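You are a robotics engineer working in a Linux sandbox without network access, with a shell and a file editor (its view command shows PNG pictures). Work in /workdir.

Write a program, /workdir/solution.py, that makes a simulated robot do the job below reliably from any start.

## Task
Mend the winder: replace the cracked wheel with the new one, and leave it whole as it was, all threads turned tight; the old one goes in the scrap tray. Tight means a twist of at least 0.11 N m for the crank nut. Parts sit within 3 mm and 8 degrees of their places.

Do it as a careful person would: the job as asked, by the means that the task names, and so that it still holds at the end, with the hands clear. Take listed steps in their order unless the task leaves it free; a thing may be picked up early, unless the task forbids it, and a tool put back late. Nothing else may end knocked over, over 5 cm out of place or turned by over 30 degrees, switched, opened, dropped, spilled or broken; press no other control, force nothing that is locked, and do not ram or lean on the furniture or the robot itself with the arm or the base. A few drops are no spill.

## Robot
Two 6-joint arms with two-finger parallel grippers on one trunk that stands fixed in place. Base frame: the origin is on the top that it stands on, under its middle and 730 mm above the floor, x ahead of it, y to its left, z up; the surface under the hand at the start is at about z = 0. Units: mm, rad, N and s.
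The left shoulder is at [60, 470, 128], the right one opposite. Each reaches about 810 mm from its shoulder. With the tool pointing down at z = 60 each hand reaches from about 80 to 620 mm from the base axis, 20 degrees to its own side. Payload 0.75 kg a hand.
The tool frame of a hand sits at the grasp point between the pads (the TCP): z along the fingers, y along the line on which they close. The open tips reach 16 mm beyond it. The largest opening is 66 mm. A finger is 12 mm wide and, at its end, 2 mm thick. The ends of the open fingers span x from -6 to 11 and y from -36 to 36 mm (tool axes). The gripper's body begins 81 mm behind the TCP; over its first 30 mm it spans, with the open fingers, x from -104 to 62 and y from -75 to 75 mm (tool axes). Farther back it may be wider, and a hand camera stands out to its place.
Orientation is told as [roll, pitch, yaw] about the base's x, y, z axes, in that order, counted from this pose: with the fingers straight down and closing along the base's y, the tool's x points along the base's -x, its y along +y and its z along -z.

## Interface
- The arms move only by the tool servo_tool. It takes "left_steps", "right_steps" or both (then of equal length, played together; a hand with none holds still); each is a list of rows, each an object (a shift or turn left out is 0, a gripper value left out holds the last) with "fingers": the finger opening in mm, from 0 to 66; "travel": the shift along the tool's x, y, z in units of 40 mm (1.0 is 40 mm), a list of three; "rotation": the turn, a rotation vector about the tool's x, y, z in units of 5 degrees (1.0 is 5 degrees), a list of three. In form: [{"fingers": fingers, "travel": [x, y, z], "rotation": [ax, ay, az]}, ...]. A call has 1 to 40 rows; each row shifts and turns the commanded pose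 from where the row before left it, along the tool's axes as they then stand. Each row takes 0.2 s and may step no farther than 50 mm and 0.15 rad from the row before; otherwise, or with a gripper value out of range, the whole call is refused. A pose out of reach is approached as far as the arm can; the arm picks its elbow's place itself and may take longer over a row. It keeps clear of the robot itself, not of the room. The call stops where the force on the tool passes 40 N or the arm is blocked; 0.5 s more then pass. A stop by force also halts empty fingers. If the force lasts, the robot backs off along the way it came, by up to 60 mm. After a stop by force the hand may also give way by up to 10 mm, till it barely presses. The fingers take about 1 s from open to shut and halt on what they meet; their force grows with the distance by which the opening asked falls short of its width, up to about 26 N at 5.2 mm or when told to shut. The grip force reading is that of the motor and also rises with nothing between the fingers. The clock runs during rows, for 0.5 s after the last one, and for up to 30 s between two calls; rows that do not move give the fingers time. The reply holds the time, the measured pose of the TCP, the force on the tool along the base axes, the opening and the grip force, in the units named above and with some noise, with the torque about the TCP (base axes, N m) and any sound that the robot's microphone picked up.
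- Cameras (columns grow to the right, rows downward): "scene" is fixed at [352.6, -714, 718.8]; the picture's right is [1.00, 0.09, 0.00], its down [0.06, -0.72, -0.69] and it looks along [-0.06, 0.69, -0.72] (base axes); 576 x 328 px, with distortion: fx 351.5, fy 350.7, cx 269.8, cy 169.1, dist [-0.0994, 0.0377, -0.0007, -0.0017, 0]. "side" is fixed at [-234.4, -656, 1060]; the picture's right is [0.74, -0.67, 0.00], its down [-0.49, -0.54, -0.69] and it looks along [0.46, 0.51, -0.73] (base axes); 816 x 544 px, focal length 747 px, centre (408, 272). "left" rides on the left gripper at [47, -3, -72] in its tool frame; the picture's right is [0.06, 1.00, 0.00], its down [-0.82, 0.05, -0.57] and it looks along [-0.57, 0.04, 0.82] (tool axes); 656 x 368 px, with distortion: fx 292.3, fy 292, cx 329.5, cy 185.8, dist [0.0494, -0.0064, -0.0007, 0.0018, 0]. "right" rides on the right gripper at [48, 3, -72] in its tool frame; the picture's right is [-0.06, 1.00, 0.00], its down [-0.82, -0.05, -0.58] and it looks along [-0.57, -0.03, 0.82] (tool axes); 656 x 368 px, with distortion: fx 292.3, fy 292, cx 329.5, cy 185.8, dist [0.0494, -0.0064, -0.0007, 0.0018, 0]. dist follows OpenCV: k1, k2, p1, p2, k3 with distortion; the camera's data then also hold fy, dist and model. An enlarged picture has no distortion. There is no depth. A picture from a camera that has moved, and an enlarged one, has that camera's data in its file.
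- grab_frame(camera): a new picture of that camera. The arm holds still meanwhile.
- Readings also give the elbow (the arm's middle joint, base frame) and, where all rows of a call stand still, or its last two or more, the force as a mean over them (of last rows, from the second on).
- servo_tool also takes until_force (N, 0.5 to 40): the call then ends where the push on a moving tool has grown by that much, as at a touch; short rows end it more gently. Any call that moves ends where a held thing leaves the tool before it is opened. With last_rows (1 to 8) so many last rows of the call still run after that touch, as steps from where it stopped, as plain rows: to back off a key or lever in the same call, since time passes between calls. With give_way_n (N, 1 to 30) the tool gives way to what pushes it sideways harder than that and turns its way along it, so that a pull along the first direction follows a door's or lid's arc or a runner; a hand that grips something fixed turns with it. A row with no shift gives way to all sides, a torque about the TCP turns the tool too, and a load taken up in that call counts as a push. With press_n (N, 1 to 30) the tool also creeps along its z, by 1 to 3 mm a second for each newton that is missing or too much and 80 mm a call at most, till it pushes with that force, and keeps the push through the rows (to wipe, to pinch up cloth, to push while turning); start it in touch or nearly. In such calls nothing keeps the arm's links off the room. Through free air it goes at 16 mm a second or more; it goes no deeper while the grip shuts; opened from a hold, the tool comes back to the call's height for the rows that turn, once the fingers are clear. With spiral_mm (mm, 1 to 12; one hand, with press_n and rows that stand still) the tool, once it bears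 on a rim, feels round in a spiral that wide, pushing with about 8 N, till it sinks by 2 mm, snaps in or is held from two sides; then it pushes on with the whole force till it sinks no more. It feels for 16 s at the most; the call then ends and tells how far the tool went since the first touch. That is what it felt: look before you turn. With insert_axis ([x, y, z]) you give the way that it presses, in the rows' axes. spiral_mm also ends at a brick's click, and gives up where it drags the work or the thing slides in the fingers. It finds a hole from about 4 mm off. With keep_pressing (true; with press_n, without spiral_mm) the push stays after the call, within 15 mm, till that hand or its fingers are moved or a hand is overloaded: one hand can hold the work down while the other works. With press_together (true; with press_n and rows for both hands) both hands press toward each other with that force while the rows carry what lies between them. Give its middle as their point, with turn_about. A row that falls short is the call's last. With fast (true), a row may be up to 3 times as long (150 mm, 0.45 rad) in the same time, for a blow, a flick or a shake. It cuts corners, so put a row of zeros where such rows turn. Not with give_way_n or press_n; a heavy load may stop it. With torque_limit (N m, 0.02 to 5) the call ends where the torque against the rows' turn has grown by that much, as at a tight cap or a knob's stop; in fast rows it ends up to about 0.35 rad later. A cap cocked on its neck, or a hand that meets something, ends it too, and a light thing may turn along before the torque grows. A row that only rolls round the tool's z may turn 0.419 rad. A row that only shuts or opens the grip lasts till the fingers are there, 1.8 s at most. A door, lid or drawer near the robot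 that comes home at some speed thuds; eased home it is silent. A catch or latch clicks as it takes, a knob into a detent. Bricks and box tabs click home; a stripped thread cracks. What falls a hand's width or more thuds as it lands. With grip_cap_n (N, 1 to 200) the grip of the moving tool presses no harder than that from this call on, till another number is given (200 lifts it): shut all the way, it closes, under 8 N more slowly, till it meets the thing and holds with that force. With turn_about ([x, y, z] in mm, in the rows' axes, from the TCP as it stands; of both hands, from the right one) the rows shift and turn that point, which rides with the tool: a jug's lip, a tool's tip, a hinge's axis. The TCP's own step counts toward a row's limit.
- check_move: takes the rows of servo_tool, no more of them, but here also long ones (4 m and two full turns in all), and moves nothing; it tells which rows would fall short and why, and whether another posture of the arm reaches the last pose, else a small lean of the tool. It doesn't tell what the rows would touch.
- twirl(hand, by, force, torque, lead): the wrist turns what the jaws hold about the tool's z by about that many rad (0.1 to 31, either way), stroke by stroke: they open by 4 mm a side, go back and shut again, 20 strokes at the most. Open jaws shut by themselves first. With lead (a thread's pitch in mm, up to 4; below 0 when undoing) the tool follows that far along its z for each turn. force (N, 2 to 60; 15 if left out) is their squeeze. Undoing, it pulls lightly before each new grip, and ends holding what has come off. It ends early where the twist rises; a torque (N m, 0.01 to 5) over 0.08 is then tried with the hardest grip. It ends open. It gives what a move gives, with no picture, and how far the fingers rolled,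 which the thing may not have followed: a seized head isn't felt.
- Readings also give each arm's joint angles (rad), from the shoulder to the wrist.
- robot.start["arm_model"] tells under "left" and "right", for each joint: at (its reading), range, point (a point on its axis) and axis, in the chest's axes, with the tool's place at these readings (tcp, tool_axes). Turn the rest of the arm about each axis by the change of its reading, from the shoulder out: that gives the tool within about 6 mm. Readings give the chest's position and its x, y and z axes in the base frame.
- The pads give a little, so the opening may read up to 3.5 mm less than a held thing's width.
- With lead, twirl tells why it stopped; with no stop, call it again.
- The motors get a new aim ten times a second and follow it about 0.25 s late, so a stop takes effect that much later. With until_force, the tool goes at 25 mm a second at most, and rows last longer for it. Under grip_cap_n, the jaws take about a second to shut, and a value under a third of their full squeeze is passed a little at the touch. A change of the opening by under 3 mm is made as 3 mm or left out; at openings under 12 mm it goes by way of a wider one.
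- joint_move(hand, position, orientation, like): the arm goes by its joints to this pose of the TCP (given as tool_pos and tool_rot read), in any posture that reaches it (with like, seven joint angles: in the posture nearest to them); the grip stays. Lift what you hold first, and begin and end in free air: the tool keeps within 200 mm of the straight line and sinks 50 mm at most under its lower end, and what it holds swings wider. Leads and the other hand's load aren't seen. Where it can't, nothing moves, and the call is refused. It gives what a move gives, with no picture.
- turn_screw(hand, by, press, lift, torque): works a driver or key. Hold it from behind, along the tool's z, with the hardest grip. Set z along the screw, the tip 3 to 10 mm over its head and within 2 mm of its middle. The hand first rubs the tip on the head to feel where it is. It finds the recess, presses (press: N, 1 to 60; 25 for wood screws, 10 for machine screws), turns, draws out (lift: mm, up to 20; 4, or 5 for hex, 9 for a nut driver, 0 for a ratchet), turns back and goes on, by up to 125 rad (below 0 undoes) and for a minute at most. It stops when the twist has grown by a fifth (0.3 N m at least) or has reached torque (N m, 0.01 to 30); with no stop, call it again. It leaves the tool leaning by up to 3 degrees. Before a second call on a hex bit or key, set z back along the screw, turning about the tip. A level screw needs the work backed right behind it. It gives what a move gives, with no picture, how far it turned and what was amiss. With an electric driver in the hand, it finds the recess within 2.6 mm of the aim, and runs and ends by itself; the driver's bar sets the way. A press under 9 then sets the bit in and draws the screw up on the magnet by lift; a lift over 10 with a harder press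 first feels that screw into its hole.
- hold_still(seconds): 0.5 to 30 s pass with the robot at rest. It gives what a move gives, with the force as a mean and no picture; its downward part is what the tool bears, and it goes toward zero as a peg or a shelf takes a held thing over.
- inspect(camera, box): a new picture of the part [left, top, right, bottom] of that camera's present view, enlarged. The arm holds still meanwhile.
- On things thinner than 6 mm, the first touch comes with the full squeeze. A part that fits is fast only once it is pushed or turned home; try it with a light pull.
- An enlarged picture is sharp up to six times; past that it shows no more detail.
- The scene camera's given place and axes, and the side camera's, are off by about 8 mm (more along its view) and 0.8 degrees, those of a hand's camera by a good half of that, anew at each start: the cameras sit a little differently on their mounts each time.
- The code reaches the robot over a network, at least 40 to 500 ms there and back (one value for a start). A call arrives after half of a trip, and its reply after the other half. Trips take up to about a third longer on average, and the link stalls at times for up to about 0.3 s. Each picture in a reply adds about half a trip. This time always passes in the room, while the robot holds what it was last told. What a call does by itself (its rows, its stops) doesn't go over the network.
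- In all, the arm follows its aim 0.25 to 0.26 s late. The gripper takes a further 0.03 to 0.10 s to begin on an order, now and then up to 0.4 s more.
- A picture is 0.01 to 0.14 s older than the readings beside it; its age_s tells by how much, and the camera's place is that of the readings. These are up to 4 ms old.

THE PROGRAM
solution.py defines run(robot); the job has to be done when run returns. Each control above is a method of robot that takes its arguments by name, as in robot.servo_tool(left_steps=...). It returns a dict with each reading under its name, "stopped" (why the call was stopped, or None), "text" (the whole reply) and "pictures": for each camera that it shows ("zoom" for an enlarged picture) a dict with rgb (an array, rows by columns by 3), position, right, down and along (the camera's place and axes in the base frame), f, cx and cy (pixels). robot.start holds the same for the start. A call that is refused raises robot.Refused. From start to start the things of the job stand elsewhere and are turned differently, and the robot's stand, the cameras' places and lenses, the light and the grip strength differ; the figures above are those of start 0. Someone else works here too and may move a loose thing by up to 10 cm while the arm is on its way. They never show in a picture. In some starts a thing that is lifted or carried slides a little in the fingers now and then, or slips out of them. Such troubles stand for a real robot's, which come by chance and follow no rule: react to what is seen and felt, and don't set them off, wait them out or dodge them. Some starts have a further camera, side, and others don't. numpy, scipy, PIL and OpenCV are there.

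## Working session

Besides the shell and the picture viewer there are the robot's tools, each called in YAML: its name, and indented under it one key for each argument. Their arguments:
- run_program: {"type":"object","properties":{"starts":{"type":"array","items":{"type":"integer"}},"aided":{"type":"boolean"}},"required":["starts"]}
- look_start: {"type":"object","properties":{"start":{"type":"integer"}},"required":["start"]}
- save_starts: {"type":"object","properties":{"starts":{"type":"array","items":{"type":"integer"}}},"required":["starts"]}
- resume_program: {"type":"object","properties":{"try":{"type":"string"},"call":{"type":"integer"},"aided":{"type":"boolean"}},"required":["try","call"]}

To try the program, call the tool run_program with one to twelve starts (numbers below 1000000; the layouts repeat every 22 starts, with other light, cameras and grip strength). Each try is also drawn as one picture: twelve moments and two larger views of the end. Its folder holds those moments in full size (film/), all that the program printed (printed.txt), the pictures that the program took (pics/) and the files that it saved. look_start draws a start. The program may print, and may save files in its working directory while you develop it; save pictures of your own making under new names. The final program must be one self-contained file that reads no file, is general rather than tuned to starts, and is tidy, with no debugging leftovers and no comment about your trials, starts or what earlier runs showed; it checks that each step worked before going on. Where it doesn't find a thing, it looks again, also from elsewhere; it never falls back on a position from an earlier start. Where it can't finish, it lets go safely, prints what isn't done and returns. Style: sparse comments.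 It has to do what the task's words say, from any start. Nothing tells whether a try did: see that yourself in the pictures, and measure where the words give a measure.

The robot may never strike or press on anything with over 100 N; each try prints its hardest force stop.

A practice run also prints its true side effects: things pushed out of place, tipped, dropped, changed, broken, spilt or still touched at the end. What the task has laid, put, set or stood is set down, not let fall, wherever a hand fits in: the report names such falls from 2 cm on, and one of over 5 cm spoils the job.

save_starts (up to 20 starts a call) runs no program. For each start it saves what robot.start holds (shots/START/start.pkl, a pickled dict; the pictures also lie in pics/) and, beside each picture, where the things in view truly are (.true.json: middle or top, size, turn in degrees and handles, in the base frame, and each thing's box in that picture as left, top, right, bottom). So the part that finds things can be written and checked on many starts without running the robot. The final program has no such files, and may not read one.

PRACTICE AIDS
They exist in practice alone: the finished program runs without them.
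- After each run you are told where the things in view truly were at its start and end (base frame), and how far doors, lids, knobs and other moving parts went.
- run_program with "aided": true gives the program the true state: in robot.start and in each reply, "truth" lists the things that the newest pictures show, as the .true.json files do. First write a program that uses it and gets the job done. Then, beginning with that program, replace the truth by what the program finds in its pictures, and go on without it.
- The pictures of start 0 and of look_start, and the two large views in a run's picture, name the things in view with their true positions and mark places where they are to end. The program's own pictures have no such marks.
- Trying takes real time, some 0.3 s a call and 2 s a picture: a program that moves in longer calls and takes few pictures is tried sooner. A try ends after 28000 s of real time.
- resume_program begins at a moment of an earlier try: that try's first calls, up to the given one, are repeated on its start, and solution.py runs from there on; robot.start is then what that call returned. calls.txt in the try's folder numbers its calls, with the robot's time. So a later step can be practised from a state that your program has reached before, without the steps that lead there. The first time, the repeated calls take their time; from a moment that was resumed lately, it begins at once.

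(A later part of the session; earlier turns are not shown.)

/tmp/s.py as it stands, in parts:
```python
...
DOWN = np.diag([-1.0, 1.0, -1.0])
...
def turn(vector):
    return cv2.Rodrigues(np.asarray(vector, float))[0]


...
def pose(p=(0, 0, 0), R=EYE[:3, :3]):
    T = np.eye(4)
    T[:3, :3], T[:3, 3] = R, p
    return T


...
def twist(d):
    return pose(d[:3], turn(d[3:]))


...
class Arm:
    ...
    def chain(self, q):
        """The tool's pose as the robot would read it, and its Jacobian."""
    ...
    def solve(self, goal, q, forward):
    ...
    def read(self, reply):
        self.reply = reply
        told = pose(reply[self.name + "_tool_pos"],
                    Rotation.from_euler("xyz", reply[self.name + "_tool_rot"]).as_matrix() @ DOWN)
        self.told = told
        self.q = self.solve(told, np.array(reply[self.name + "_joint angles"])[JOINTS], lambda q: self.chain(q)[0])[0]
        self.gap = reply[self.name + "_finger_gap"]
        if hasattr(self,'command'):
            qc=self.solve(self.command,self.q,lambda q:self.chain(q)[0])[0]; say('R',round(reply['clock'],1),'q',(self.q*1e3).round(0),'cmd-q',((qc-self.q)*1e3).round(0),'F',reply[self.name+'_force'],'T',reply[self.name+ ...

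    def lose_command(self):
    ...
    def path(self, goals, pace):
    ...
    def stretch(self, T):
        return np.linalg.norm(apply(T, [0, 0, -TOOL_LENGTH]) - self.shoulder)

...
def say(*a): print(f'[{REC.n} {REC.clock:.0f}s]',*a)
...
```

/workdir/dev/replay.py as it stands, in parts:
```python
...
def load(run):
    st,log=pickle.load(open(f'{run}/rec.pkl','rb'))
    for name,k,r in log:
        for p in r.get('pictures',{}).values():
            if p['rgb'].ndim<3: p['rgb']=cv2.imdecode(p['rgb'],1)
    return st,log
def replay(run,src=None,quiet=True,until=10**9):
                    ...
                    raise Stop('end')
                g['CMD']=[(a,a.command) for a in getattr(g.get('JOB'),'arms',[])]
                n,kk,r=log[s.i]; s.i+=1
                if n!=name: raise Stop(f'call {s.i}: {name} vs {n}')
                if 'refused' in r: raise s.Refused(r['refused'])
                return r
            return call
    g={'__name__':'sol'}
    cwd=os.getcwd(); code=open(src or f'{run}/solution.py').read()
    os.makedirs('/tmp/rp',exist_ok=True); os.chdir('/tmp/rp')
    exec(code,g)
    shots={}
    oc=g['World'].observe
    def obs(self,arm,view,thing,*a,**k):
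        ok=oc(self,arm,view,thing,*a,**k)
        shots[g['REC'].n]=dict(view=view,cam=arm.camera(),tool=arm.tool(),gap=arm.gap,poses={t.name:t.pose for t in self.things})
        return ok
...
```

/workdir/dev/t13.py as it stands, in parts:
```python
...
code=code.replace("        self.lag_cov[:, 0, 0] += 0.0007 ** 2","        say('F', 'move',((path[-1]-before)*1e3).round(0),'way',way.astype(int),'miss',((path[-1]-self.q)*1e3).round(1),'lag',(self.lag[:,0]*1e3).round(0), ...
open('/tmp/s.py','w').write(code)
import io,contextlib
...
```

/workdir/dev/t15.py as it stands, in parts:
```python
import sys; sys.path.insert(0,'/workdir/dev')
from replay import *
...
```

run_program:
  starts: [0]

```text
start 0: the program ran to its end; ended at 52 s after 43 calls; force stops 0; side effects: none; picture: runs/022_start0/film.png
truly, at the start (base frame, mm): new wheel middle [375.0, 227.0, 27.0], turned 173.0 degrees; crank middle [372.0, 12.0, 84.0], turned 90.0 degrees; crank nut middle [372.0, -10.0, 76.0], turned -90.0 degrees; cracked wheel middle [372.0, -10.0, 49.0], turned -90.0 degrees; scrap tray top [372.0, -310.0, 12.0], turned -90.0 degrees; winder base middle [372.0, -60.0, 87.0], turned -90.0 degrees; parts board middle [372.0, -60.0, 4.0], turned -90.0 degrees; scrap tray middle [372.0, -310.0, 23.0], turned -90.0 degrees; winder leaflet middle [632.0, -41.0, 133.0], turned -89.0 degrees
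truly, at the end (base frame, mm): new wheel middle [375.0, 227.0, 27.0], turned 173.0 degrees; crank middle [372.0, 12.0, 84.0], turned 90.0 degrees; crank nut middle [372.0, -10.0, 76.0], turned -90.0 degrees; cracked wheel middle [372.0, -10.0, 49.0], turned -90.0 degrees; scrap tray top [372.0, -310.0, 12.0], turned -90.0 degrees; parts board middle [372.0, -60.0, 4.0], turned -90.0 degrees; winder base middle [372.0, -60.0, 87.0], turned -90.0 degrees; scrap tray middle [372.0, -310.0, 23.0], turned -90.0 degrees; winder leaflet middle [632.0, -41.0, 133.0], turned -89.0 degrees
  -0.] z 75.8
[21 29s] zero c [ 805.  745. 1575.] q [ 817.  758. 1579.] c-q [  1. -12. -13.  -1.  -3.  -3.] z 88.9
[22 31s]    wait c [ 805.  745. 1575.] q [ 819.  754. 1581.] c-q [  1. -14.  -9.  -1.  -5.  -3.] z 89.0
[23 32s] shoulder 10 c [ 815.  745. 1575.] q [ 822.  756. 1574.] c-q [  2.  -7. -11.  -1.   1.  -0.] z 86.9
[24 33s]    wait c [ 815.  745. 1575.] q [ 822.  757. 1573.] c-q [  2.  -7. -12.  -1.   2.  -0.] z 86.6
[25 34s] shoulder -10 c [ 795.  745. 1575.] q [ 823.  756. 1571.] c-q [  1. -28. -11.   0.   4.  -2.] z 86.1
[26 36s]    wait c [ 795.  745. 1575.] q [ 823.  756. 1571.] c-q [  1. -28. -11.   0.   4.  -2.] z 86.2
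[27 36s] shoulder 10 c [ 815.  745. 1575.] q [ 822.  764. 1571.] c-q [  1.  -7. -20.   1.   5.  -1.] z 84.1
[28 38s]    wait c [ 815.  745. 1575.] q [ 822.  765. 1571.] c-q [  1.  -7. -20.   1.   4.  -1.] z 84.1
[29 39s] shoulder -10 c [ 795.  745. 1575.] q [ 822.  761. 1577.] c-q [  2. -27. -16.  -0.  -2.  -1.] z 85.0
[30 40s]    wait c [ 795.  745. 1575.] q [ 820.  764. 1574.] c-q [  1. -25. -19.   1.   1.  -1.] z 85.4
[31 41s] shoulder 0 c [ 805.  745. 1575.] q [ 821.  761. 1577.] c-q [  2. -16. -16.  -1.  -2.  -0.] z 85.7
[32 43s]    wait c [ 805.  745. 1575.] q [ 822.  759. 1578.] c-q [  2. -17. -14.  -1.  -3.   0.] z 85.9
[33 44s] jm shoulder 0 c [ 805.  745. 1575.] q [ 823.  757. 1579.] c-q [  2. -18. -12.  -1.  -4.   0.] z 86.0
[34 44s] jm shoulder 10 c [ 815.  745. 1575.] q [ 826.  757. 1575.] c-q [  1. -10. -12.   1.   0.  -1.] z 84.5
[35 45s] jm shoulder -10 c [ 795.  745. 1575.] q [ 824.  759. 1575.] c-q [  1. -29. -14.   1.   0.  -0.] z 84.6
[36 46s] jm shoulder 10 c [ 815.  745. 1575.] q [ 826.  755. 1575.] c-q [  1. -11. -10.   0.   0.  -1.] z 84.9
[37 47s] jm shoulder -10 c [ 795.  745. 1575.] q [ 825.  756. 1571.] c-q [  1. -30. -12.   1.   5.  -1.] z 84.9
[38 48s] jm alpha 10 c [ 815.  725. 1585.] q [ 826.  743. 1583.] c-q [  1. -10. -18.   1.   2.  -1.] z 88.6
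[39 49s] jm alpha 20 c [ 825.  705. 1595.] q [ 832.  729. 1589.] c-q [  1.  -7. -24.   0.   6.  -0.] z 89.3
[40 50s] jm alpha 10 c [ 815.  725. 1585.] q [ 833.  734. 1583.] c-q [  1. -18. -10.   0.   2.  -0.] z 87.2
[41 51s] jm alpha 0 c [ 805.  745. 1575.] q [ 834.  746. 1577.] c-q [  1. -29.  -1.   1.  -2.  -1.] z 83.0
[42 52s] jm alpha -10 c [ 795.  765. 1565.] q [ 835.  762. 1571.] c-q [  1. -40.   3.   0.  -6.  -1.] z 77.8
[43 52s] jm alpha -20 c [ 785.  785. 1555.] q [ 824.  789. 1554.] c-q [  1. -39.  -4.   1.   2.  -2.] z 76.0
[43 52s] cpu 0
```

```bash
cd /workdir; cat runs/022_start0/printed.txt | sed 's/\. / /g; s/  */ /g'
```

```text
[4 10s] stretch 581.6082549104682
[4 10s] 0 c [ 805 745 1575.] q [ 813 766 1574.] c-q [ 2 -8 -21 -1 1 -4.] z 88.6
[5 11s] alpha 5 c [ 810 735 1580.] q [ 820 753 1581.] c-q [ 2 -10 -18 -1 -0 -4.] z 88.8
[6 12s] alpha 10 c [ 815 725 1585.] q [ 829 735 1590.] c-q [ 2 -14 -11 -0 -5 -2.] z 88.9
[7 14s] alpha 15 c [ 820 715 1590.] q [ 831 731 1593.] c-q [ 2 -11 -16 -0 -2 -2.] z 89.2
[8 15s] alpha 20 c [ 825 705 1595.] q [ 839 715 1600.] c-q [ 2 -14 -10 -0 -5 -2.] z 89.4
[9 16s] alpha 25 c [ 830 695 1600.] q [ 841 712 1602.] c-q [ 2 -10 -18 -0 -1 -2.] z 89.4
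[10 17s] alpha 30 c [ 835 685 1605.] q [ 849 697 1609.] c-q [ 2 -13 -12 -0 -4 -2.] z 89.6
[11 18s] wait c [ 835 685 1605.] q [ 850 694 1610.] c-q [ 2 -15 -9 -0 -5 -2.] z 89.6
[12 19s] wait c [ 835 685 1605.] q [ 851 693 1611.] c-q [ 2 -15 -8 -0 -6 -2.] z 89.6
[13 20s] alpha 20 c [ 825 705 1595.] q [ 850 703 1602.] c-q [ 1 -25 1 0 -7 -3.] z 86.7
[14 22s] alpha 10 c [ 815 725 1585.] q [ 849 724 1591.] c-q [ 2 -34 1 -1 -5 -2.] z 81.2
[15 22s] alpha 0 c [ 805 745 1575.] q [ 848 741 1583.] c-q [ 1 -43 4 1 -8 -3.] z 76.5
[16 24s] alpha -10 c [ 795 765 1565.] q [ 830 777 1564.] c-q [ 1 -35 -12 -0 2 -3.] z 76.1
[17 25s] alpha -20 c [ 785 785 1555.] q [ 827 784 1560.] c-q [ 1 -41 1 -0 -4 -3.] z 75.8
[18 26s] alpha -30 c [ 775 805 1545.] q [ 813 810 1547.] c-q [ 2 -38 -6 -0 -2 -3.] z 75.5
[19 27s] wait c [ 775 805 1545.] q [ 813 810 1547.] c-q [ 2 -38 -5 -0 -2 -1.] z 75.6
[20 28s] wait c [ 775 805 1545.] q [ 812 811 1547.] c-q [ 2 -37 -6 -0 -2 -0.] z 75.8
[21 29s] zero c [ 805 745 1575.] q [ 817 758 1579.] c-q [ 1 -12 -13 -1 -3 -3.] z 88.9
[22 31s] wait c [ 805 745 1575.] q [ 819 754 1581.] c-q [ 1 -14 -9 -1 -5 -3.] z 89.0
[23 32s] shoulder 10 c [ 815 745 1575.] q [ 822 756 1574.] c-q [ 2 -7 -11 -1 1 -0.] z 86.9
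[24 33s] wait c [ 815 745 1575.] q [ 822 757 1573.] c-q [ 2 -7 -12 -1 2 -0.] z 86.6
[25 34s] shoulder -10 c [ 795 745 1575.] q [ 823 756 1571.] c-q [ 1 -28 -11 0 4 -2.] z 86.1
[26 36s] wait c [ 795 745 1575.] q [ 823 756 1571.] c-q [ 1 -28 -11 0 4 -2.] z 86.2
[27 36s] shoulder 10 c [ 815 745 1575.] q [ 822 764 1571.] c-q [ 1 -7 -20 1 5 -1.] z 84.1
[28 38s] wait c [ 815 745 1575.] q [ 822 765 1571.] c-q [ 1 -7 -20 1 4 -1.] z 84.1
[29 39s] shoulder -10 c [ 795 745 1575.] q [ 822 761 1577.] c-q [ 2 -27 -16 -0 -2 -1.] z 85.0
[30 40s] wait c [ 795 745 1575.] q [ 820 764 1574.] c-q [ 1 -25 -19 1 1 -1.] z 85.4
[31 41s] shoulder 0 c [ 805 745 1575.] q [ 821 761 1577.] c-q [ 2 -16 -16 -1 -2 -0.] z 85.7
[32 43s] wait c [ 805 745 1575.] q [ 822 759 1578.] c-q [ 2 -17 -14 -1 -3 0.] z 85.9
[33 44s] jm shoulder 0 c [ 805 745 1575.] q [ 823 757 1579.] c-q [ 2 -18 -12 -1 -4 0.] z 86.0
[34 44s] jm shoulder 10 c [ 815 745 1575.] q [ 826 757 1575.] c-q [ 1 -10 -12 1 0 -1.] z 84.5
[35 45s] jm shoulder -10 c [ 795 745 1575.] q [ 824 759 1575.] c-q [ 1 -29 -14 1 0 -0.] z 84.6
[36 46s] jm shoulder 10 c [ 815 745 1575.] q [ 826 755 1575.] c-q [ 1 -11 -10 0 0 -1.] z 84.9
[37 47s] jm shoulder -10 c [ 795 745 1575.] q [ 825 756 1571.] c-q [ 1 -30 -12 1 5 -1.] z 84.9
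[38 48s] jm alpha 10 c [ 815 725 1585.] q [ 826 743 1583.] c-q [ 1 -10 -18 1 2 -1.] z 88.6
[39 49s] jm alpha 20 c [ 825 705 1595.] q [ 832 729 1589.] c-q [ 1 -7 -24 0 6 -0.] z 89.3
[40 50s] jm alpha 10 c [ 815 725 1585.] q [ 833 734 1583.] c-q [ 1 -18 -10 0 2 -0.] z 87.2
[41 51s] jm alpha 0 c [ 805 745 1575.] q [ 834 746 1577.] c-q [ 1 -29 -1 1 -2 -1.] z 83.0
[42 52s] jm alpha -10 c [ 795 765 1565.] q [ 835 762 1571.] c-q [ 1 -40 3 0 -6 -1.] z 77.8
[43 52s] jm alpha -20 c [ 785 785 1555.] q [ 824 789 1554.] c-q [ 1 -39 -4 1 2 -2.] z 76.0
[43 52s] cpu 0
```

```bash
cd /workdir; cat > dev/t14.py <<'E'
import sys; sys.path.insert(0,'/workdir/dev')
from replay import *
run=sys.argv[1]; lo,hi=int(sys.argv[2]),int(sys.argv[3])
code=open(f'{run}/solution.py').read()
code=code.replace("        self.gap = reply[self.name + \"_finger_gap\"]\n","        self.gap = reply[self.name + \"_finger_gap\"]\n        if hasattr(self,'command'):\n            qc=self.solve(self.command,self.q,lambda q:self.chain(q)[0])[0]; J=self.chain(self.q)[1]; tau=-J.T@np.r_[np.array(reply[self.name+'_force'])/1000,reply[self.name+'_torque']]; say('R','q',(self.q*1e3).round(0),'cmd-q',((qc-self.q)*1e3).round(0),'tau',tau.round(2),'z',self.told[2,3],'cz',self.command[2,3].round(1),'gap',self.gap)\n")
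open('/tmp/s.py','w').write(code)
import io,contextlib
b=io.StringIO()
with contextlib.redirect_stdout(b): replay(run,'/tmp/s.py',quiet=False,until=hi)
for l in b.getvalue().split('\n'):
    if l.startswith('[') and int(l[1:].split()[0])>=lo and ' R ' in l: print(l[:260])
E
python3 dev/t14.py runs/022_start0 4 32 | sed 's/\. / /g; s/  */ /g';python3 dev/t14.py runs/019_start0 12 75 | sed 's/\. / /g; s/  */ /g'
```

```text
[4 10s] R q [1245 813 766 -4 1574 -332.] cmd-q [ 2 -8 -21 -1 1 -4.] tau [ 0.39 -0.59 -1.46 0.13 -1.23 -0.05] z 88.6 cz 99.5 gap 66.0
[5 11s] R q [1245 820 753 -4 1581 -332.] cmd-q [ 2 -10 -18 -1 -0 -4.] tau [ 0.22 -0.61 -1.52 0.07 -1.3 -0.01] z 88.8 cz 99.7 gap 66.0
[6 12s] R q [1245 829 735 -5 1590 -334.] cmd-q [ 2 -14 -11 -0 -5 -2.] tau [ 0.04 -0.52 -1.35 0.02 -1.18 -0.04] z 88.9 cz 99.9 gap 66.0
[7 14s] R q [1245 831 731 -5 1593 -334.] cmd-q [ 2 -11 -16 -0 -2 -2.] tau [ 0.4 -0.92 -1.61 0.12 -1.24 -0.04] z 89.2 cz 100.1 gap 66.0
[8 15s] R q [1246 839 715 -5 1600 -334.] cmd-q [ 2 -14 -10 -0 -5 -2.] tau [ 0.41 -1.13 -1.79 0.15 -1.35 -0.04] z 89.4 cz 100.3 gap 66.0
[9 16s] R q [1246 841 712 -5 1602 -333.] cmd-q [ 2 -10 -18 -0 -1 -2.] tau [-0.55 -0.53 -1.38 -0.2 -1.24 -0.05] z 89.4 cz 100.5 gap 66.0
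[10 17s] R q [1245 849 697 -5 1609 -334.] cmd-q [ 2 -13 -12 -0 -4 -2.] tau [ 0.01 -0.08 -1.16 -0 -1.27 -0.04] z 89.6 cz 100.7 gap 66.0
[11 18s] R q [1246 850 694 -5 1610 -334.] cmd-q [ 2 -15 -9 -0 -5 -2.] tau [-0.14 -1.11 -1.67 -0.04 -1.24 -0.05] z 89.6 cz 100.7 gap 66.0
[12 19s] R q [1246 851 693 -5 1611 -334.] cmd-q [ 2 -15 -8 -0 -6 -2.] tau [-0 -0.37 -1.26 0 -1.22 -0.03] z 89.6 cz 100.7 gap 66.0
[13 20s] R q [1246 850 703 -5 1602 -333.] cmd-q [ 1 -25 1 0 -7 -3.] tau [ 0.22 0.25 0.73 0.04 0.66 -0.02] z 86.7 cz 100.3 gap 66.0
[14 22s] R q [1246 849 724 -3 1591 -333.] cmd-q [ 2 -34 1 -1 -5 -2.] tau [ 0.32 0.6 1.44 0.11 1.26 -0.02] z 81.2 cz 99.9 gap 66.0
[15 22s] R q [1247 848 741 -5 1583 -332.] cmd-q [ 1 -43 4 1 -8 -3.] tau [ 0.08 0.41 1.61 0.01 1.54 -0.06] z 76.5 cz 99.5 gap 66.0
[16 24s] R q [1246 830 777 -5 1564 -333.] cmd-q [ 1 -35 -12 -0 2 -3.] tau [ 0.35 0.86 1.76 0.13 1.38 -0.02] z 76.1 cz 99.1 gap 66.0
[17 25s] R q [1246 827 784 -5 1560 -333.] cmd-q [ 1 -41 1 -0 -4 -3.] tau [-0.11 0.28 1.55 -0.05 1.49 -0.02] z 75.8 cz 98.6 gap 66.0
[18 26s] R q [1246 813 810 -5 1547 -333.] cmd-q [ 2 -38 -6 -0 -2 -3.] tau [ 0.38 0.23 1.52 0.12 1.46 -0.05] z 75.5 cz 98.2 gap 66.0
[19 27s] R q [1246 813 810 -5 1547 -335.] cmd-q [ 2 -38 -5 -0 -2 -1.] tau [-0.55 -0.19 1.12 -0.23 1.29 -0.05] z 75.6 cz 98.2 gap 66.0
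[20 28s] R q [1246 812 811 -5 1547 -335.] cmd-q [ 2 -37 -6 -0 -2 -0.] tau [ 0.09 0.46 1.4 -0.02 1.21 -0.04] z 75.8 cz 98.2 gap 66.0
[21 29s] R q [1246 817 758 -4 1579 -333.] cmd-q [ 1 -12 -13 -1 -3 -3.] tau [-0.05 -1.26 -1.94 -0.03 -1.39 -0.02] z 88.9 cz 99.5 gap 66.0
[22 31s] R q [1246 819 754 -4 1581 -333.] cmd-q [ 1 -14 -9 -1 -5 -3.] tau [ 0.22 -0.75 -1.53 0.09 -1.22 -0.01] z 89.0 cz 99.5 gap 66.0
[23 32s] R q [1246 822 756 -4 1574 -335.] cmd-q [ 2 -7 -11 -1 1 -0.] tau [-0.56 1.03 0.58 -0.19 0.01 0.05] z 86.9 cz 93.9 gap 66.0
[24 33s] R q [1246 822 757 -4 1573 -335.] cmd-q [ 2 -7 -12 -1 2 -0.] tau [-0.23 0.48 -0.15 -0.12 -0.48 0.04] z 86.6 cz 93.9 gap 66.0
[25 34s] R q [1246 823 756 -5 1571 -334.] cmd-q [ 1 -28 -11 0 4 -2.] tau [-0.12 0.06 0.61 -0.07 0.66 0.01] z 86.1 cz 105.1 gap 66.0
[26 36s] R q [1246 823 756 -5 1571 -334.] cmd-q [ 1 -28 -11 0 4 -2.] tau [ 0.05 -0.06 0.65 -0.03 0.76 0.01] z 86.2 cz 105.1 gap 66.0
[27 36s] R q [1246 822 764 -6 1571 -335.] cmd-q [ 1 -7 -20 1 5 -1.] tau [ 0.06 -0.5 -0.85 0.01 -0.63 -0.02] z 84.1 cz 93.9 gap 66.0
[28 38s] R q [1247 822 765 -6 1571 -334.] cmd-q [ 1 -7 -20 1 4 -1.] tau [ 0.34 -0.01 -0.58 0.14 -0.6 -0 ] z 84.1 cz 93.9 gap 66.0
[29 39s] R q [1246 822 761 -5 1577 -334.] cmd-q [ 2 -27 -16 -0 -2 -1.] tau [ 0.17 -0.79 -0.71 0.09 -0.31 0.01] z 85.0 cz 105.1 gap 66.0
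[30 40s] R q [1246 820 764 -6 1574 -335.] cmd-q [ 1 -25 -19 1 1 -1.] tau [ 0.61 -1.11 -0.9 0.25 -0.32 0.01] z 85.4 cz 105.1 gap 66.0
[31 41s] R q [1245 821 761 -4 1577 -336.] cmd-q [ 2 -16 -16 -1 -2 -0.] tau [-0.55 -0.82 -1.3 -0.2 -0.93 0.02] z 85.7 cz 99.5 gap 66.0
[32 43s] R q [1245 822 759 -4 1578 -336.] cmd-q [ 2 -17 -14 -1 -3 0.] tau [ 0.35 -0.36 -0.92 0.12 -0.79 -0.04] z 85.9 cz 99.5 gap 66.0
[12 26s] R q [ 967 673 855 17 1510 -650.] cmd-q [ -6 -36 9 2 -12 -8.] tau [ 0.24 0.4 1.21 0.04 1.03 -0.07] z 139.6 cz 156.8 gap 34.1
[14 28s] R q [ 964 801 728 19 1637 -657.] cmd-q [ -5 -3 -33 2 12 -5.] tau [-0.28 -0.53 -1.31 -0.05 -1.15 -0.02] z 107.0 cz 118.6 gap 34.1
[15 29s] R q [ 964 804 721 19 1643 -655.] cmd-q [ -6 -2 -33 2 11 -2.] tau [-0.62 -0.97 -1.53 -0.18 -1.1 -0.04] z 107.4 cz 118.4 gap 34.1
[16 30s] R q [ 964 807 713 19 1648 -655.] cmd-q [ -6 -4 -29 2 8 -7.] tau [-0.31 -0.97 -1.66 -0.09 -1.29 -0.03] z 108.0 cz 118.7 gap 34.1
[17 31s] R q [ 964 810 709 17 1648 -656.] cmd-q [ -6 -6 -28 4 8 -6.] tau [-0.59 -0.48 -1.36 -0.21 -1.25 -0.04] z 107.6 cz 119.1 gap 34.1
[18 33s] R q [ 964 808 769 17 1582 -657.] cmd-q [ -6 -31 -1 4 -4 -0.] tau [0.33 0.96 1.46 0.12 1 0.03] z 90.8 cz 108.3 gap 34.1
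[19 35s] R q [ 962 807 781 22 1580 1180.] cmd-q [ -4 -31 -11 -0 -3 5.] tau [-0.18 -0.85 -0.61 -0.02 -0.16 0.05] z 87.8 cz 108.3 gap 30.9
[21 38s] R q [ 962 807 775 23 1579 2467.] cmd-q [ -6 -35 -6 1 -6 2.] tau [ 0.2 -0.78 -0.81 0.13 -0.41 0.05] z 89.4 cz 110.9 gap 30.9
[22 40s] R q [ 961 805 787 22 1570 2466.] cmd-q [ -5 -33 -8 2 3 -7.] tau [ 0.05 0.29 1.45 -0.01 1.41 -0.04] z 87.2 cz 107.7 gap 30.9
[23 41s] R q [ 959 807 765 23 1591 2464.] cmd-q [ -3 -35 -7 1 -5 -1.] tau [-0.8 -0.55 -0.5 -0.28 -0.2 -0.05] z 92.8 cz 114.6 gap 30.9
[24 42s] R q [ 959 805 793 23 1564 2464.] cmd-q [ 1 -33 -13 2 9 -1.] tau [-0.27 0.05 1.36 -0.11 1.43 0.02] z 85.5 cz 108.0 gap 30.9
[25 43s] R q [ 959 804 769 23 1589 2465.] cmd-q [ 1 -32 -8 2 -5 -1.] tau [-0.36 -0.85 -0.8 -0.1 -0.35 -0.01] z 93.3 cz 113.8 gap 30.9
[26 44s] R q [ 959 802 780 22 1576 2464.] cmd-q [ 1 -18 -2 2 -1 -1.] tau [0.66 0.75 0.76 0.25 0.36 0.03] z 90.5 cz 101.3 gap 30.9
[27 45s] R q [ 961 804 783 23 1575 2464.] cmd-q [ -1 -20 -5 2 1 -0.] tau [-0.18 1.45 1.16 -0.16 0.37 -0.02] z 89.0 cz 101.3 gap 25.0
[28 49s] R q [ 960 806 777 22 1577 -2531.] cmd-q [ 1 -22 -2 1 1 -5.] tau [ 0.54 0.4 0.47 0.12 0.35 -0.07] z 89.4 cz 102.1 gap 23.1
[29 50s] R q [ 960 804 794 21 1565 -2563.] cmd-q [ 0 -20 -19 3 13 -4.] tau [0.02 2.1 2.2 0 1.13 0.02] z 85.2 cz 102.1 gap 32.2
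[31 59s] R q [ 960 802 775 23 1584 1798.] cmd-q [ 1 -34 -7 1 -4 670.] tau [ 0.01 -0.88 -0.88 0.09 -0.43 0.07] z 92.4 cz 113.6 gap 32.2
[32 62s] R q [ 961 799 777 19 1576 2459.] cmd-q [ 0 -31 -10 5 4 9.] tau [-0.12 -0.06 0.58 -0.02 0.66 0.03] z 93.3 cz 113.6 gap 32.2
[33 63s] R q [ 961 801 784 21 1578 2463.] cmd-q [ 0 -21 -0 3 -1 8.] tau [0.05 0.75 0.94 0.03 0.57 0.02] z 90.2 cz 101.7 gap 32.2
[34 64s] R q [ 959 803 781 23 1581 2465.] cmd-q [ 2 -22 2 1 -4 6.] tau [0.09 2.01 1.76 0.1 0.72 0.09] z 90.1 cz 101.7 gap 24.7
[35 68s] R q [ 962 804 778 22 1586 -2524.] cmd-q [ -1 -23 2 1 -6 -5.] tau [ 0.51 2.46 1.79 0.14 0.52 -0.05] z 90.6 cz 102.5 gap 24.6
[36 69s] R q [ 962 803 780 20 1585 -2547.] cmd-q [ -1 -22 0 3 -4 -6.] tau [-0.06 0.55 0.43 -0.07 0.13 -0.05] z 90.5 cz 102.5 gap 31.6
[38 79s] R q [ 962 800 799 22 1569 1808.] cmd-q [ -0 -32 -18 2 8 664.] tau [-0.06 0.86 1.85 0.04 1.49 0.03] z 86.2 cz 109.5 gap 31.6
[39 81s] R q [ 961 799 803 22 1565 2465.] cmd-q [ 0 -31 -22 2 12 8.] tau [-0.24 -0.15 0.97 -0.16 1.16 0.04] z 85.8 cz 109.5 gap 31.6
[40 82s] R q [ 961 798 804 22 1566 2465.] cmd-q [ 0 -17 -39 3 20 3.] tau [ 0.09 -0.8 -0.71 0.06 -0.28 0.06] z 86.1 cz 107.4 gap 31.6
[41 83s] R q [ 962 799 795 21 1574 2466.] cmd-q [ -0 -6 -30 4 11 2.] tau [ 0.14 -0.78 -1.5 0.03 -1.12 0 ] z 87.9 cz 100.3 gap 31.6
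[42 84s] R q [ 962 797 795 22 1567 2466.] cmd-q [ -0 -16 -33 2 20 2.] tau [0.17 0.54 1.42 0.05 1.21 0.03] z 89.3 cz 108.4 gap 31.6
[43 85s] R q [ 962 799 789 25 1577 2467.] cmd-q [ -0 -6 -28 -1 9 2.] tau [-0.1 -0.21 -1.17 -0.02 -1.14 -0.06] z 89.6 cz 101.4 gap 31.6
[44 86s] R q [ 962 802 781 16 1576 2467.] cmd-q [ -0 -22 -21 -1 11 1.] tau [0.17 0.38 1.16 0.04 1.02 0.01] z 90.7 cz 109.0 gap 31.6
[45 87s] R q [ 961 799 785 25 1588 2464.] cmd-q [ 0 -32 -10 0 -1 4.] tau [ 0.07 -0.72 -0.52 0.02 -0.13 -0.03] z 90.9 cz 111.5 gap 31.6
[46 89s] R q [ 958 799 786 25 1582 2465.] cmd-q [ 3 -31 -11 1 5 3.] tau [ 0.07 -0.04 0.43 0.02 0.48 -0.02] z 91.0 cz 111.5 gap 24.8
[47 92s] R q [ 961 799 782 26 1585 -2527.] cmd-q [ 0 -31 -11 -1 5 -5.] tau [ 0.31 0.54 0.41 0.01 0.2 -0.07] z 92.0 cz 112.3 gap 24.8
[48 94s] R q [ 962 798 783 24 1584 -2554.] cmd-q [ 0 -30 -12 1 6 -4.] tau [-0.25 0.55 1.37 -0.09 1.14 -0.01] z 92.1 cz 112.3 gap 31.9
[50 103s] R q [ 961 806 776 22 1581 1803.] cmd-q [ 1 -14 -18 -0 1 671.] tau [-0.04 0.16 0.26 0 0.17 0.03] z 89.7 cz 102.8 gap 31.9
[51 105s] R q [ 961 808 774 21 1585 2457.] cmd-q [ 0 -15 -17 1 -3 16.] tau [ 0.06 -0.91 -1.16 0 -0.7 0.02] z 89.5 cz 102.8 gap 31.9
[52 106s] R q [ 962 800 787 22 1577 2469.] cmd-q [ -0 -35 -14 3 6 8.] tau [-0.38 -0 1.22 -0.14 1.3 0.04] z 89.6 cz 113.2 gap 31.9
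[53 107s] R q [ 961 798 775 23 1582 2468.] cmd-q [ 0 -33 -17 2 6 -2.] tau [-0.03 0.49 1.57 -0 1.41 -0.03] z 94.6 cz 118.0 gap 31.9
[54 108s] R q [ 961 799 799 22 1581 2464.] cmd-q [ 0 -22 -26 1 5 2.] tau [-0.45 -0.56 -0.56 -0.15 -0.25 0.02] z 86.9 cz 106.8 gap 31.9
[55 110s] R q [ 961 799 785 23 1582 2463.] cmd-q [ 1 -21 -28 2 4 14.] tau [-0.1 -0.65 -0.87 -0 -0.56 0.05] z 91.2 cz 111.5 gap 31.9
[56 111s] R q [ 961 798 786 21 1581 2463.] cmd-q [ 0 -21 -30 1 5 13.] tau [ 0.23 -0.76 -0.65 0.14 -0.26 0.07] z 91.4 cz 111.8 gap 31.9
[57 112s] R q [ 961 798 785 22 1581 2463.] cmd-q [ 1 -21 -29 3 5 14.] tau [ 0.38 -0.24 -0.4 0.17 -0.31 0.03] z 91.7 cz 111.9 gap 31.9
[58 114s] R q [ 960 799 782 23 1581 2464.] cmd-q [ 1 -22 -26 2 4 12.] tau [0.06 0.55 0.86 0.04 0.52 0.06] z 91.9 cz 111.9 gap 23.1
[59 117s] R q [ 961 799 779 23 1584 -2524.] cmd-q [ 1 -21 -27 1 4 1.] tau [-0.2 -1.78 -1.4 -0.16 -0.4 -0.09] z 92.8 cz 112.6 gap 23.1
[60 118s] R q [ 961 800 771 22 1583 -2544.] cmd-q [ 1 -22 -18 2 6 -3.] tau [ 0.2 0.61 1.22 0.06 0.95 -0.04] z 94.8 cz 112.6 gap 32.2
[62 128s] R q [ 961 799 760 25 1603 1810.] cmd-q [ 1 -22 5 -1 -12 667.] tau [ 0.43 0.24 -0.15 0.14 -0.3 0.09] z 98.3 cz 109.2 gap 32.2
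[63 130s] R q [ 961 799 762 27 1603 2464.] cmd-q [ 1 -22 3 -2 -12 13.] tau [ 0.31 -0.4 -1.07 0.14 -0.9 0.02] z 97.9 cz 109.2 gap 32.2
[64 131s] R q [ 960 799 760 18 1596 2466.] cmd-q [ 1 -21 5 0 -14 12.] tau [-0.1 -0.09 -0.54 -0.03 -0.56 0.06] z 98.8 cz 109.2 gap 32.2
[65 132s] R q [ 961 801 754 19 1597 2467.] cmd-q [ 0 -24 11 6 -18 7.] tau [ 0.14 -0.06 -0.52 0.04 -0.57 -0.01] z 99.0 cz 109.2 gap 32.2
[66 133s] R q [ 960 801 745 22 1605 2466.] cmd-q [ 1 -36 19 3 -27 7.] tau [ 0.46 -0.65 -1.26 0.21 -1 0 ] z 101.7 cz 116.0 gap 32.2
[67 134s] R q [ 960 800 752 24 1593 2468.] cmd-q [ 1 -35 13 1 -15 5.] tau [ 0.03 0.42 0.49 0 0.32 -0.01] z 100.0 cz 116.0 gap 32.2
[68 135s] R q [ 960 801 756 24 1588 2468.] cmd-q [ 1 -36 15 -1 -13 5.] tau [ 0.47 0.62 1.23 0.18 0.98 -0.03] z 98.7 cz 114.2 gap 32.2
[69 136s] R q [ 960 799 759 24 1590 2467.] cmd-q [ 1 -34 16 -1 -15 6.] tau [-0.3 0.55 0.33 -0.14 0.07 -0.01] z 98.6 cz 112.8 gap 32.2
[70 138s] R q [ 960 800 762 24 1586 2468.] cmd-q [ 1 -35 13 -1 -12 5.] tau [-0.4 0.32 0.98 -0.15 0.87 -0.01] z 97.4 cz 112.8 gap 41.2
[71 139s] R q [ 960 677 854 23 1501 2467.] cmd-q [ 1 -41 3 1 -8 7.] tau [ 0.1 0.4 1.36 0.05 1.16 -0.01] z 138.1 cz 159.8 gap 41.2
[72 146s] R q [ 922 516 854 22 1614 -672.] cmd-q [ -2 -42 4 0 -17 -0.] tau [ 0.3 -0.5 -0.3 0.11 -0.01 -0.04] z 222.4 cz 243.5 gap 41.2
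[74 148s] R q [ 922 515 853 22 1613 -672.] cmd-q [ -2 -41 5 1 -16 -0.] tau [ 0.25 -0.21 0.51 0.08 0.6 -0.02] z 223.4 cz 243.5 gap 34.2
[75 150s] R q [ 962 671 870 22 1500 -653.] cmd-q [ 6 -14 4 0 -13 8.] tau [ 0.36 0.05 -0.48 0.12 -0.5 0.04] z 136.3 cz 142.9 gap 34.2
```

```bash
cd /workdir; cat > dev/t16.py <<'E'
import sys,glob; sys.path.insert(0,'/workdir/dev')
from replay import load
import numpy as np
g={}
exec(''.join(open(f).read() for f in sorted(glob.glob('/workdir/src/[a-d]_*.py'))),g); globals().update(g)
np.set_printoptions(precision=1,suppress=True,linewidth=200)
def study(run,name,step,show=False):
    st,log=load(run) if run not in C else C[run]; C[run]=(st,log)
    class R: start=st
    a=Arm(R,name); cmd=None; out=[]; n=0
    for call,k,r in log:
        if 'refused' in r: continue
        n+=1
        if call=='joint_move' and k['hand']==name:
            cmd=pose(k['position'],Rotation.from_euler('xyz',k['orientation']).as_matrix()@DOWN)
        elif call=='servo_tool' and name+'_steps' in k and cmd is not None:
            for row in k[name+'_steps']: cmd=step(cmd,np.array(row.get('travel',[0,0,0]),float),np.array(row.get('rotation',[0,0,0]),float))
            if r['stopped'] or 'out of reach' in r['text']: cmd=None; continue
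            a.read(r); qc=a.solve(cmd,a.q,lambda q:a.chain(q)[0])[0]; out.append(np.r_[n,(qc-a.q)*1e3,len(k[name+'_steps']),a.stretch(a.told),a.q[5]*10])
    return np.array(out)
C={}
base=lambda T,t,w:T@twist(np.r_[t*40,np.radians(w*5)])
if __name__=='__main__':
    H={'exact':base,'r2':lambda T,t,w:base(T,t.round(2),w.round(2)),'r3':lambda T,t,w:base(T,t.round(3),w.round(3)),
     'euler':lambda T,t,w:T@pose(t*40,Rotation.from_euler('xyz',np.radians(w*5)).as_matrix()),
     'after':lambda T,t,w:T@pose(R=turn(np.radians(w*5)))@pose(t*40)}
    for run,name in (('runs/019_start0','right'),('runs/012_start4','left')):
        for h,f in H.items():
            o=study(run,name,f); print(run,h,len(o),o[:,1:7].std(0),o[:,1:7].mean(0))
    print(study('runs/019_start0','right',base)[50:].round(0))
    print(study('runs/012_start4','left',base)[::3].round(0))
E
python3 dev/t16.py | sed 's/\. / /g'
```

```text
runs/019_start0 exact 145 [ 3.8 13.7 14.9  3.3 12.6  8 ] [  1.1 -21.7  -2    0.1 -10.2   5.3]
runs/019_start0 r2 145 [ 6.6 16  15.3  5.8 12.3 14.7] [ -3.1  -6.3  -9.1  -4.2  -6  -14.7]
runs/019_start0 r3 145 [ 4.9 14.6 16.9  3.5 12.8  9.3] [  1.9 -25.7   2    0.2 -10    6.5]
runs/019_start0 euler 145 [ 4.2 14.4 15.2  6.1 12.9  8.7] [  0.5 -21.1  -1.9   4.1  -9.6   6.9]
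runs/019_start0 after 145 [17.6 25.5 47.3  4.9 26.8 18.9] [-41.8 -60.4  43.4   3  -18.2 -39.6]
runs/012_start4 exact 78 [ 2.8 11.3  6.4  2.4  6   5.5] [  0.9 -13   -4.8   1   -6.8  -1.6]
runs/012_start4 r2 78 [ 4.5 19.2  9.9  3.1 17.6 13.8] [  4.1   1.1   0.3   2.8 -24.1  12.1]
runs/012_start4 r3 78 [ 2.8 10.7  6.4  2.3  4.5  5.8] [  0.8 -14.4  -7.5   1.3  -2.6  -3.7]
runs/012_start4 euler 78 [ 3.5 11   6.4  4.1  5.1  6.6] [  0.7 -11.9  -6.3   0.4  -2.2  -1.6]
runs/012_start4 after 78 [53  56.6 83.1  4.4 31.5 54 ] [-64.3 -97.1 122    5.3 -51.4 -67.5]
[[ 64   1 -21   5   0 -14  12   2 582  25.]
 [ 65   0 -24  11   6 -18   7   2 583  25.]
 [ 66   1 -36  19   3 -27   7   2 583  25.]
 [ 67   1 -35  13   1 -15   5   3 583  25.]
 [ 68   1 -36  15  -1 -13   5   2 582  25.]
 [ 69   1 -34  16  -1 -15   6   2 582  25.]
 [ 70   1 -35  13  -1 -12   5   2 582  25.]
 [ 71   1 -41   3   1  -8   7   5 574  25.]
 [ 72  -2 -42   4   0 -17  -0  31 573  -7.]
 [ 74  -2 -41   5   1 -16  -0   2 573  -7.]
 [ 75   6 -14   4   0 -13   8   5 572  -7.]
 [ 77   2 -17   3   1 -15  -3   5 588  -7.]
 [ 78   1 -46  31   5 -29   2   4 584  -7.]
 [ 79   2 -40   5   3  -8  10   2 581  -7.]
 [ 80   1 -28   7   3 -21   3   2 583  -7.]
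 [ 81   1 -29  10   4 -16   0   2 582  -7.]
 [ 82   1 -28   9   1 -21  11   7 581  12.]
 [ 84  -3 -39   2   1 -17  11  13 580  25.]
 [ 85   1 -26   8   2 -20   4   2 582  25.]
 [ 86  -3 -13   3   0 -10  -0   2 580  25.]
 [ 87  -1 -15   7  -1 -15   2   2 581  25.]
 [ 88  -3 -19  13  -2 -21  -0  14 581 -25.]
 [ 89  -1 -22  14   1 -19  -2   3 581 -26.]
 [ 91   3 -40   8   1 -22  17  40 581  18.]
 [ 92   7 -40  17   0 -24  14   7 582  25.]
 [ 93   3 -30  17  -3 -25  11   2 582  25.]
 [ 94   2 -30  18  -2 -24   8   2 582  25.]
 [ 95   1 -30  18   0 -24   2  14 582 -25.]
 [ 96   1 -29  15  -3 -20  -2   3 582 -26.]
 [ 98   1 -42  25   3 -28  12  40 583  18.]
 [ 99   2 -38  14   1 -22  14   7 582  25.]
 [100   1 -22  21  -0 -31  14   2 582  25.]
 [101   2 -43  17   2 -27  13   2 582  25.]
 [102   1 -38  12   5 -17   6   2 581  25.]
 [103   2 -13   5   0 -16   2   2 581  25.]
 [104   2 -21  18  -1 -31   6   2 583  25.]
 [105   2 -43  29   2 -30   1   2 582  25.]
 [106   1 -35  15   1 -21   1   2 581  25.]
 [107   2 -35  17  -1 -21  -4  14 582 -25.]
 [108   2 -34  14   3 -23  -2   3 581 -26.]
 [110   1 -22  19   1 -25  13  40 581  18.]
 [111   2 -19   1   2 -13  16   7 580  25.]
 [112   1 -32  10   0 -30  17   2 582  25.]
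 [113   2 -45  24   2 -32   7   2 582  25.]
 [114   2 -41  18  -3 -24   3   2 581  25.]
 [115   4 -40  17  -2 -24   5   2 581  25.]
 [116   3 -40  18  -3 -25   2  14 582 -25.]
 [117   2 -30   8  -0 -26   7   2 582 -25.]
 [118   2 -31   6  -1 -22   8   2 583 -25.]
 [119   2 -31   6  -2 -22   8   2 584 -25.]
 [120   2 -22  18  -1 -32   7   4 588 -25.]
 [121  10   6   4  -1 -23  12  18 380 -23.]
 [123   5   9   1   2 -23   7   6 374 -24.]
 [124   6  10 -13  -0 -24  17   3 374 -24.]
 [125   5   8  -9  -2 -26  15   2 374 -23.]
 [126   7  13  -0   1 -25  13   5 372 -23.]
 [127   7  13  -1   1 -25  13   2 372 -23.]
 [128   6 -14  -6   2 -22  17   6 388 -23.]
 [129  25   6   6  -3 -25  33  19 260  -4.]
 [149   7  -4   4   3 -22   3   9 416 -12.]
 [151   6  -5   5   3 -22   3   2 416 -12.]
 [152   5  -9   8  -6 -13  23  20 553  11.]
 [154   2 -10  10  -4 -19  16   4 543  11.]
 [155   2 -34  -3  -6 -15  11   2 543  11.]
 [156   2 -33  -4  -1 -11  17   2 543  11.]
 [157   2 -34   0  -4 -17  10   2 543  11.]
 [158   3 -32   2 -10 -13  14   2 543  11.]
 [159   3 -32  -3  -9 -13  14   2 543  11.]
 [160   3 -32  -2  -9 -13  14   2 543  11.]
 [161   3  -7   7 -11 -21  21   4 538  11.]
 [162   4 -18  -5  -8 -13  19   2 538  11.]
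 [163   4 -17  -5  -9 -11  15   2 538  11.]
 [164   3 -17  -5  -8  -7  13   2 538  11.]
 [165   3  -6  -6  -3 -12   9   2 538  11.]
 [166   3  -6  -5  -3 -13   8   2 538  11.]
 [167   4  -6  -5  -4 -14   8   2 538  11.]
 [168   5  -6  -5  -4 -16   8   2 538  11.]
 [169   8 -34 -14   1 -10  -0  15 554  11.]
 [170  10   3  -5   3 -11  10  12 474  11.]
 [171   0 -16  18   4 -29   4  10 345   8.]
 [172   6   3  10 -10 -21  25   8 347   7.]
 [174   8 -15  -5  -5 -18   9   6 355   7.]
 [177  -4  -2 -23   1   8  -8   6 339   8.]
 [178  -6  -0  -6  -1  -5   8   8 348   7.]
 [180   1 -21 -20   2   2 -10   6 358   7.]
 [183  -9 -10 -14   4   2 -13   6 341   8.]
 [184  -3  -3  -8  -4   2   5   8 346   7.]
 [186  -1 -19 -23   6   2 -14   6 354   7.]
 [189  -2  -3 -19  -0   2  -3   6 340   8.]
 [190  -5  -6  -3  -2  -5  -4   8 349   7.]
 [192   2 -21 -21  -0   5  -6   6 357   7.]
 [195  -6  -3 -13   6  -5 -10   6 342   8.]
 [196  -4  -4  -2  -7  -6   7   8 348   7.]
 [198   0 -26 -16   4  -5 -11   6 357   7.]
 [201   5 -17 -21  -5   5  -3   6 348  14.]]
[[  2  -6   2  -0   1  -8 -10  20 263  -3.]
 [ 11   5 -26  -7   2   1   4   2 492   8.]
 [ 15   1  -4  -2  -3  -4  10   4 479  -8.]
 [ 19   0 -15 -17   2  -0  -6   2 478 -25.]
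 [ 22   2 -12  -9   3   2   2  14 476  25.]
 [ 26   1 -13 -10   1  -0  -0   2 476 -25.]
 [ 29   2 -14  -8   1  -0  -8  14 477 -25.]
 [ 33   4 -15  -7   1 -10   7   2 477  25.]
 [ 37   5 -29  -1  -1  -5  -1   2 477 -25.]
 [ 40   2 -26  -5   2  -0  -9  14 476 -25.]
 [ 44   4 -24  -8   3  -3   1   2 476  25.]
 [ 48  -1  -3  -6   3  -5  -5   2 476 -25.]
 [ 51   2  -7  -3   2  -6 -13  14 477 -25.]
 [ 55   1  -9   0   0  -9  -1   2 478  25.]
 [ 59   3 -27  -2   2 -11  -8   2 477 -25.]
 [ 62  -1 -27  -8  -0 -15  -1   2 483  25.]
 [ 65  -1 -26  -7   3 -13  -8   5 490  10.]
 [ 69   6   0  -1  -1 -12  -1   2 387  -4.]
 [ 72   5 -20 -15   1  -3  -4   5 398  -4.]
 [ 77   5   1   5   4 -13   2   7 469  24.]
 [ 80  -0 -29  -9  -0 -10  -1   9 474  24.]
 [ 84   3  10   1  -7 -16   2   5 304  12.]
 [ 87  -2  -8 -13  -2 -10  -2   2 321  12.]
 [ 91   0   1   2   1 -11  -6   4 464  24.]
 [ 94  -1 -21  -2  -1  -6  -2   2 463  24.]
 [ 97   0 -21  -1   3  -6  -8   2 463  24.]]
```

```bash
cd /workdir; cat > dev/t17.py <<'E'
exec(open('/workdir/dev/t16.py').read().split("if __name__")[0])
def rnd(T,dp,da):
    e=Rotation.from_matrix(T[:3,:3]@DOWN).as_euler('xyz').round(da)
    return pose(T[:3,3].round(dp),Rotation.from_euler('xyz',e).as_matrix()@DOWN)
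H={'exact':base}
for dp,da in ((1,3),(2,3),(2,4),(1,4),(0,3),(1,2)): H[f'row{dp}{da}']=lambda T,t,w,dp=dp,da=da:rnd(base(T,t,w),dp,da)
for dp,da in ((1,3),(2,4),(1,4)): H[f'call{dp}{da}']=lambda T,t,w,dp=dp,da=da:rnd(T,dp,da) if not (t.any() or w.any()) else base(T,t,w)
for d in (0.002,0.005,0.01,0.02): H[f'dead{d}']=lambda T,t,w,d=d:base(T,t*(np.linalg.norm(t)>d),w*(np.linalg.norm(w)>d))
for d in (0.002,0.005,0.01): H[f'deadc{d}']=lambda T,t,w,d=d:base(T,t*(abs(t)>d),w*(abs(w)>d))
H['r4']=lambda T,t,w:base(T,t.round(4),w.round(4))
H['delta']=lambda T,t,w:T@twist(np.r_[(t*40).round(1),np.radians(w*5).round(3)])
H['delta2']=lambda T,t,w:T@twist(np.r_[(t*40).round(2),np.radians(w*5).round(4)])
for h,f in H.items():
    print(f'{h:10}',end='')
    for run,name in (('runs/019_start0','right'),('runs/012_start4','left')):
        o=study(run,name,f); o=o[o[:,0]<174]; print(o[:,1:7].std(0),o[:,1:7].mean(0),end=' || ')
    print()
E
python3 dev/t17.py | sed 's/\. / /g'
```

```text
exact     [ 3.6 13.7 15   3.3 12.7  7.4] [  1.5 -22.9  -0.7   0.1 -11.2   6.3] || [ 2.8 11.3  6.4  2.4  6   5.5] [  0.9 -13   -4.8   1   -6.8  -1.6] || 
row13     [15.3 18  17.8  5.8 15  34.4] [ -7.3 -28.2  -1.4   6.2 -10  -41 ] || [ 3.7 10.4  7.5  2.7  4.9  8.9] [ -0.6 -17.3 -10.8  -0.9   2.4  -7 ] || 
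row23     [14  18.3 22.1  5.3 21.9 32.2] [ -6.1 -24.8   2.7   5.9 -17.5 -39.5] || [ 3.6 11.7  6.6  2.7  5.5  8.6] [  1.8 -13.2  -4.8  -1.3  -7.6  -4 ] || 
row24     [ 3.5 13.7 14.9  3.3 12.6  7.4] [  0.7 -23.1  -0.5   0.7 -11.3   5.5] || [ 2.9 11.1  6.3  2.4  5.9  5.7] [  0.7 -12   -6.1   1.1  -6   -2.8] || 
row14     [ 3  11.4  9.1  2.8  6.6  6.6] [  1.3 -23.6 -10    0.9  -1.5   5.6] || [ 2.9 10   7   2.3  3.9  5.9] [ -2.1 -17  -10.7   1.5   3.6  -6.1] || 
row03     [16.1 30.1 53.3  4.6 35.1 33.1] [ -3  -34   34.8   5  -40.2 -34.7] || [10.4 12.1 14.4  2.6 12.3 10.1] [ 31.1 -48.6  11.8  -3   12.3  25.1] || 
row12     [138.9 127.7 166.2  43.4 120.9 308.6] [ 18  -63.8 109  -31.4 -91.6 499.7] || [23.7 34.9 38.6 21.3 26  84.7] [ -55.8  -18.4   -3.7   45    53.9 -158.9] || 
call13    [ 3.5 14.2 16   4.1 13.7  7.2] [  1.9 -24.1   1.3  -2.3 -13.3   6.1] || [ 3  11   6.9  2.6  6.8  5.7] [ -0.1 -13.5  -4.3   3.6  -7.5  -4.6] || 
call24    [ 3.7 13.6 15   3.3 12.6  7.5] [  1.5 -22.8  -0.9   0  -10.8   6.3] || [ 2.8 11.3  6.4  2.4  5.9  5.5] [  0.9 -12.9  -4.9   0.8  -6.7  -1.3] || 
call14    [ 3.7 13.6 15.5  3.3 12.9  7.5] [  1.6 -22.9  -1.1   0  -10.7   6.4] || [ 2.8 11.2  6.3  2.4  5.8  5.5] [  1.2 -12.5  -5.4   0.8  -6.6  -1.1] || 
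dead0.002 [ 3.2 17.6 19   3.9 19.8  8.2] [  0.9 -21.8  14.4  -0.2 -27.3   6.3] || [ 2.9 13.9  8   2.7 12.8  5.6] [  0.5  -6.8   1.2   0.7 -18.9  -1.4] || 
dead0.005 [ 3.3 19.1 24.3  4.5 23.2  9.4] [  1.1 -22.3  31.1  -0.4 -43.4   6.8] || [ 3.1 13.7  8.2  2.5 12.9  6.1] [  0.3  -7    1.4   1.1 -19   -2.7] || 
dead0.01  [ 3.5 18.9 25.5  4.9 23.7 10.1] [  1.1 -23.3  32.8  -0.7 -44    7.3] || [ 2.9 13.7  8.3  2.6 12.7  6 ] [ -0.5  -7.2   1.5   0.9 -18.4  -1.8] || 
dead0.02  [ 2.5 19.3 26.3  4  24   8.5] [ -0.4 -25.6  38.7   0.1 -46.6   4.9] || [ 3.4 14.1  8.2  2.9 13.2  6.3] [ -1.1  -9.7   4.4   5.7 -26.2 -10.6] || 
deadc0.002[ 3.6 14.1 15.1  5.9 13.8  8.2] [  1.8 -16.7   1.1  -5.7 -11    7.2] || [ 2.9 13.9  8.1  2.6 12.7  5.6] [  0.5  -6.7   0.8   0.5 -18.8  -1.3] || 
deadc0.005[ 3.7 16.2 14.6  6.1 13.6  9.2] [  2.4  -8.7   5.7  -7  -19.6   8.5] || [ 2.8 14   8.3  3.1 13   5.8] [  0.6  -5.1  -1.6  -0.8 -19.6  -2.1] || 
deadc0.01 [ 4.3 14.7 15.3  4.4 11.8 10.6] [  5.4 -13.7  14.7  -7.6 -19.6   7.9] || [ 3.7 13.8  7.6  3.7 11.2  5.6] [  2.6 -11.9   0.4   2.4 -24.8  -2.9] || 
r4        [ 3.5 13.8 15.1  3.3 12.9  7.3] [  1.4 -22.9  -0.4   0.1 -11.6   6 ] || [ 2.8 11.3  6.4  2.4  6.1  5.5] [  0.8 -12.8  -4.7   1   -7   -1.5] || 
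delta     [18.6 17.8 23.6  5.1 16  39.6] [ -9  -14.7 -22.2  -0.3  11.2 -51.9] || [ 4.6 13.3  9.2  2.7  4.7 16.5] [  5.7 -13.6 -10.1  -3.7   1.6  21.7] || 
delta2    [ 4.2 13.9 15   3.5 12.7  8.6] [  1.4 -23.4   0.3  -0.3 -12.3   8.8] || [ 2.9 11.2  6.6  2.5  6.4  5.9] [  1  -13   -4.2   0.9  -7.3  -3.6] || 
```

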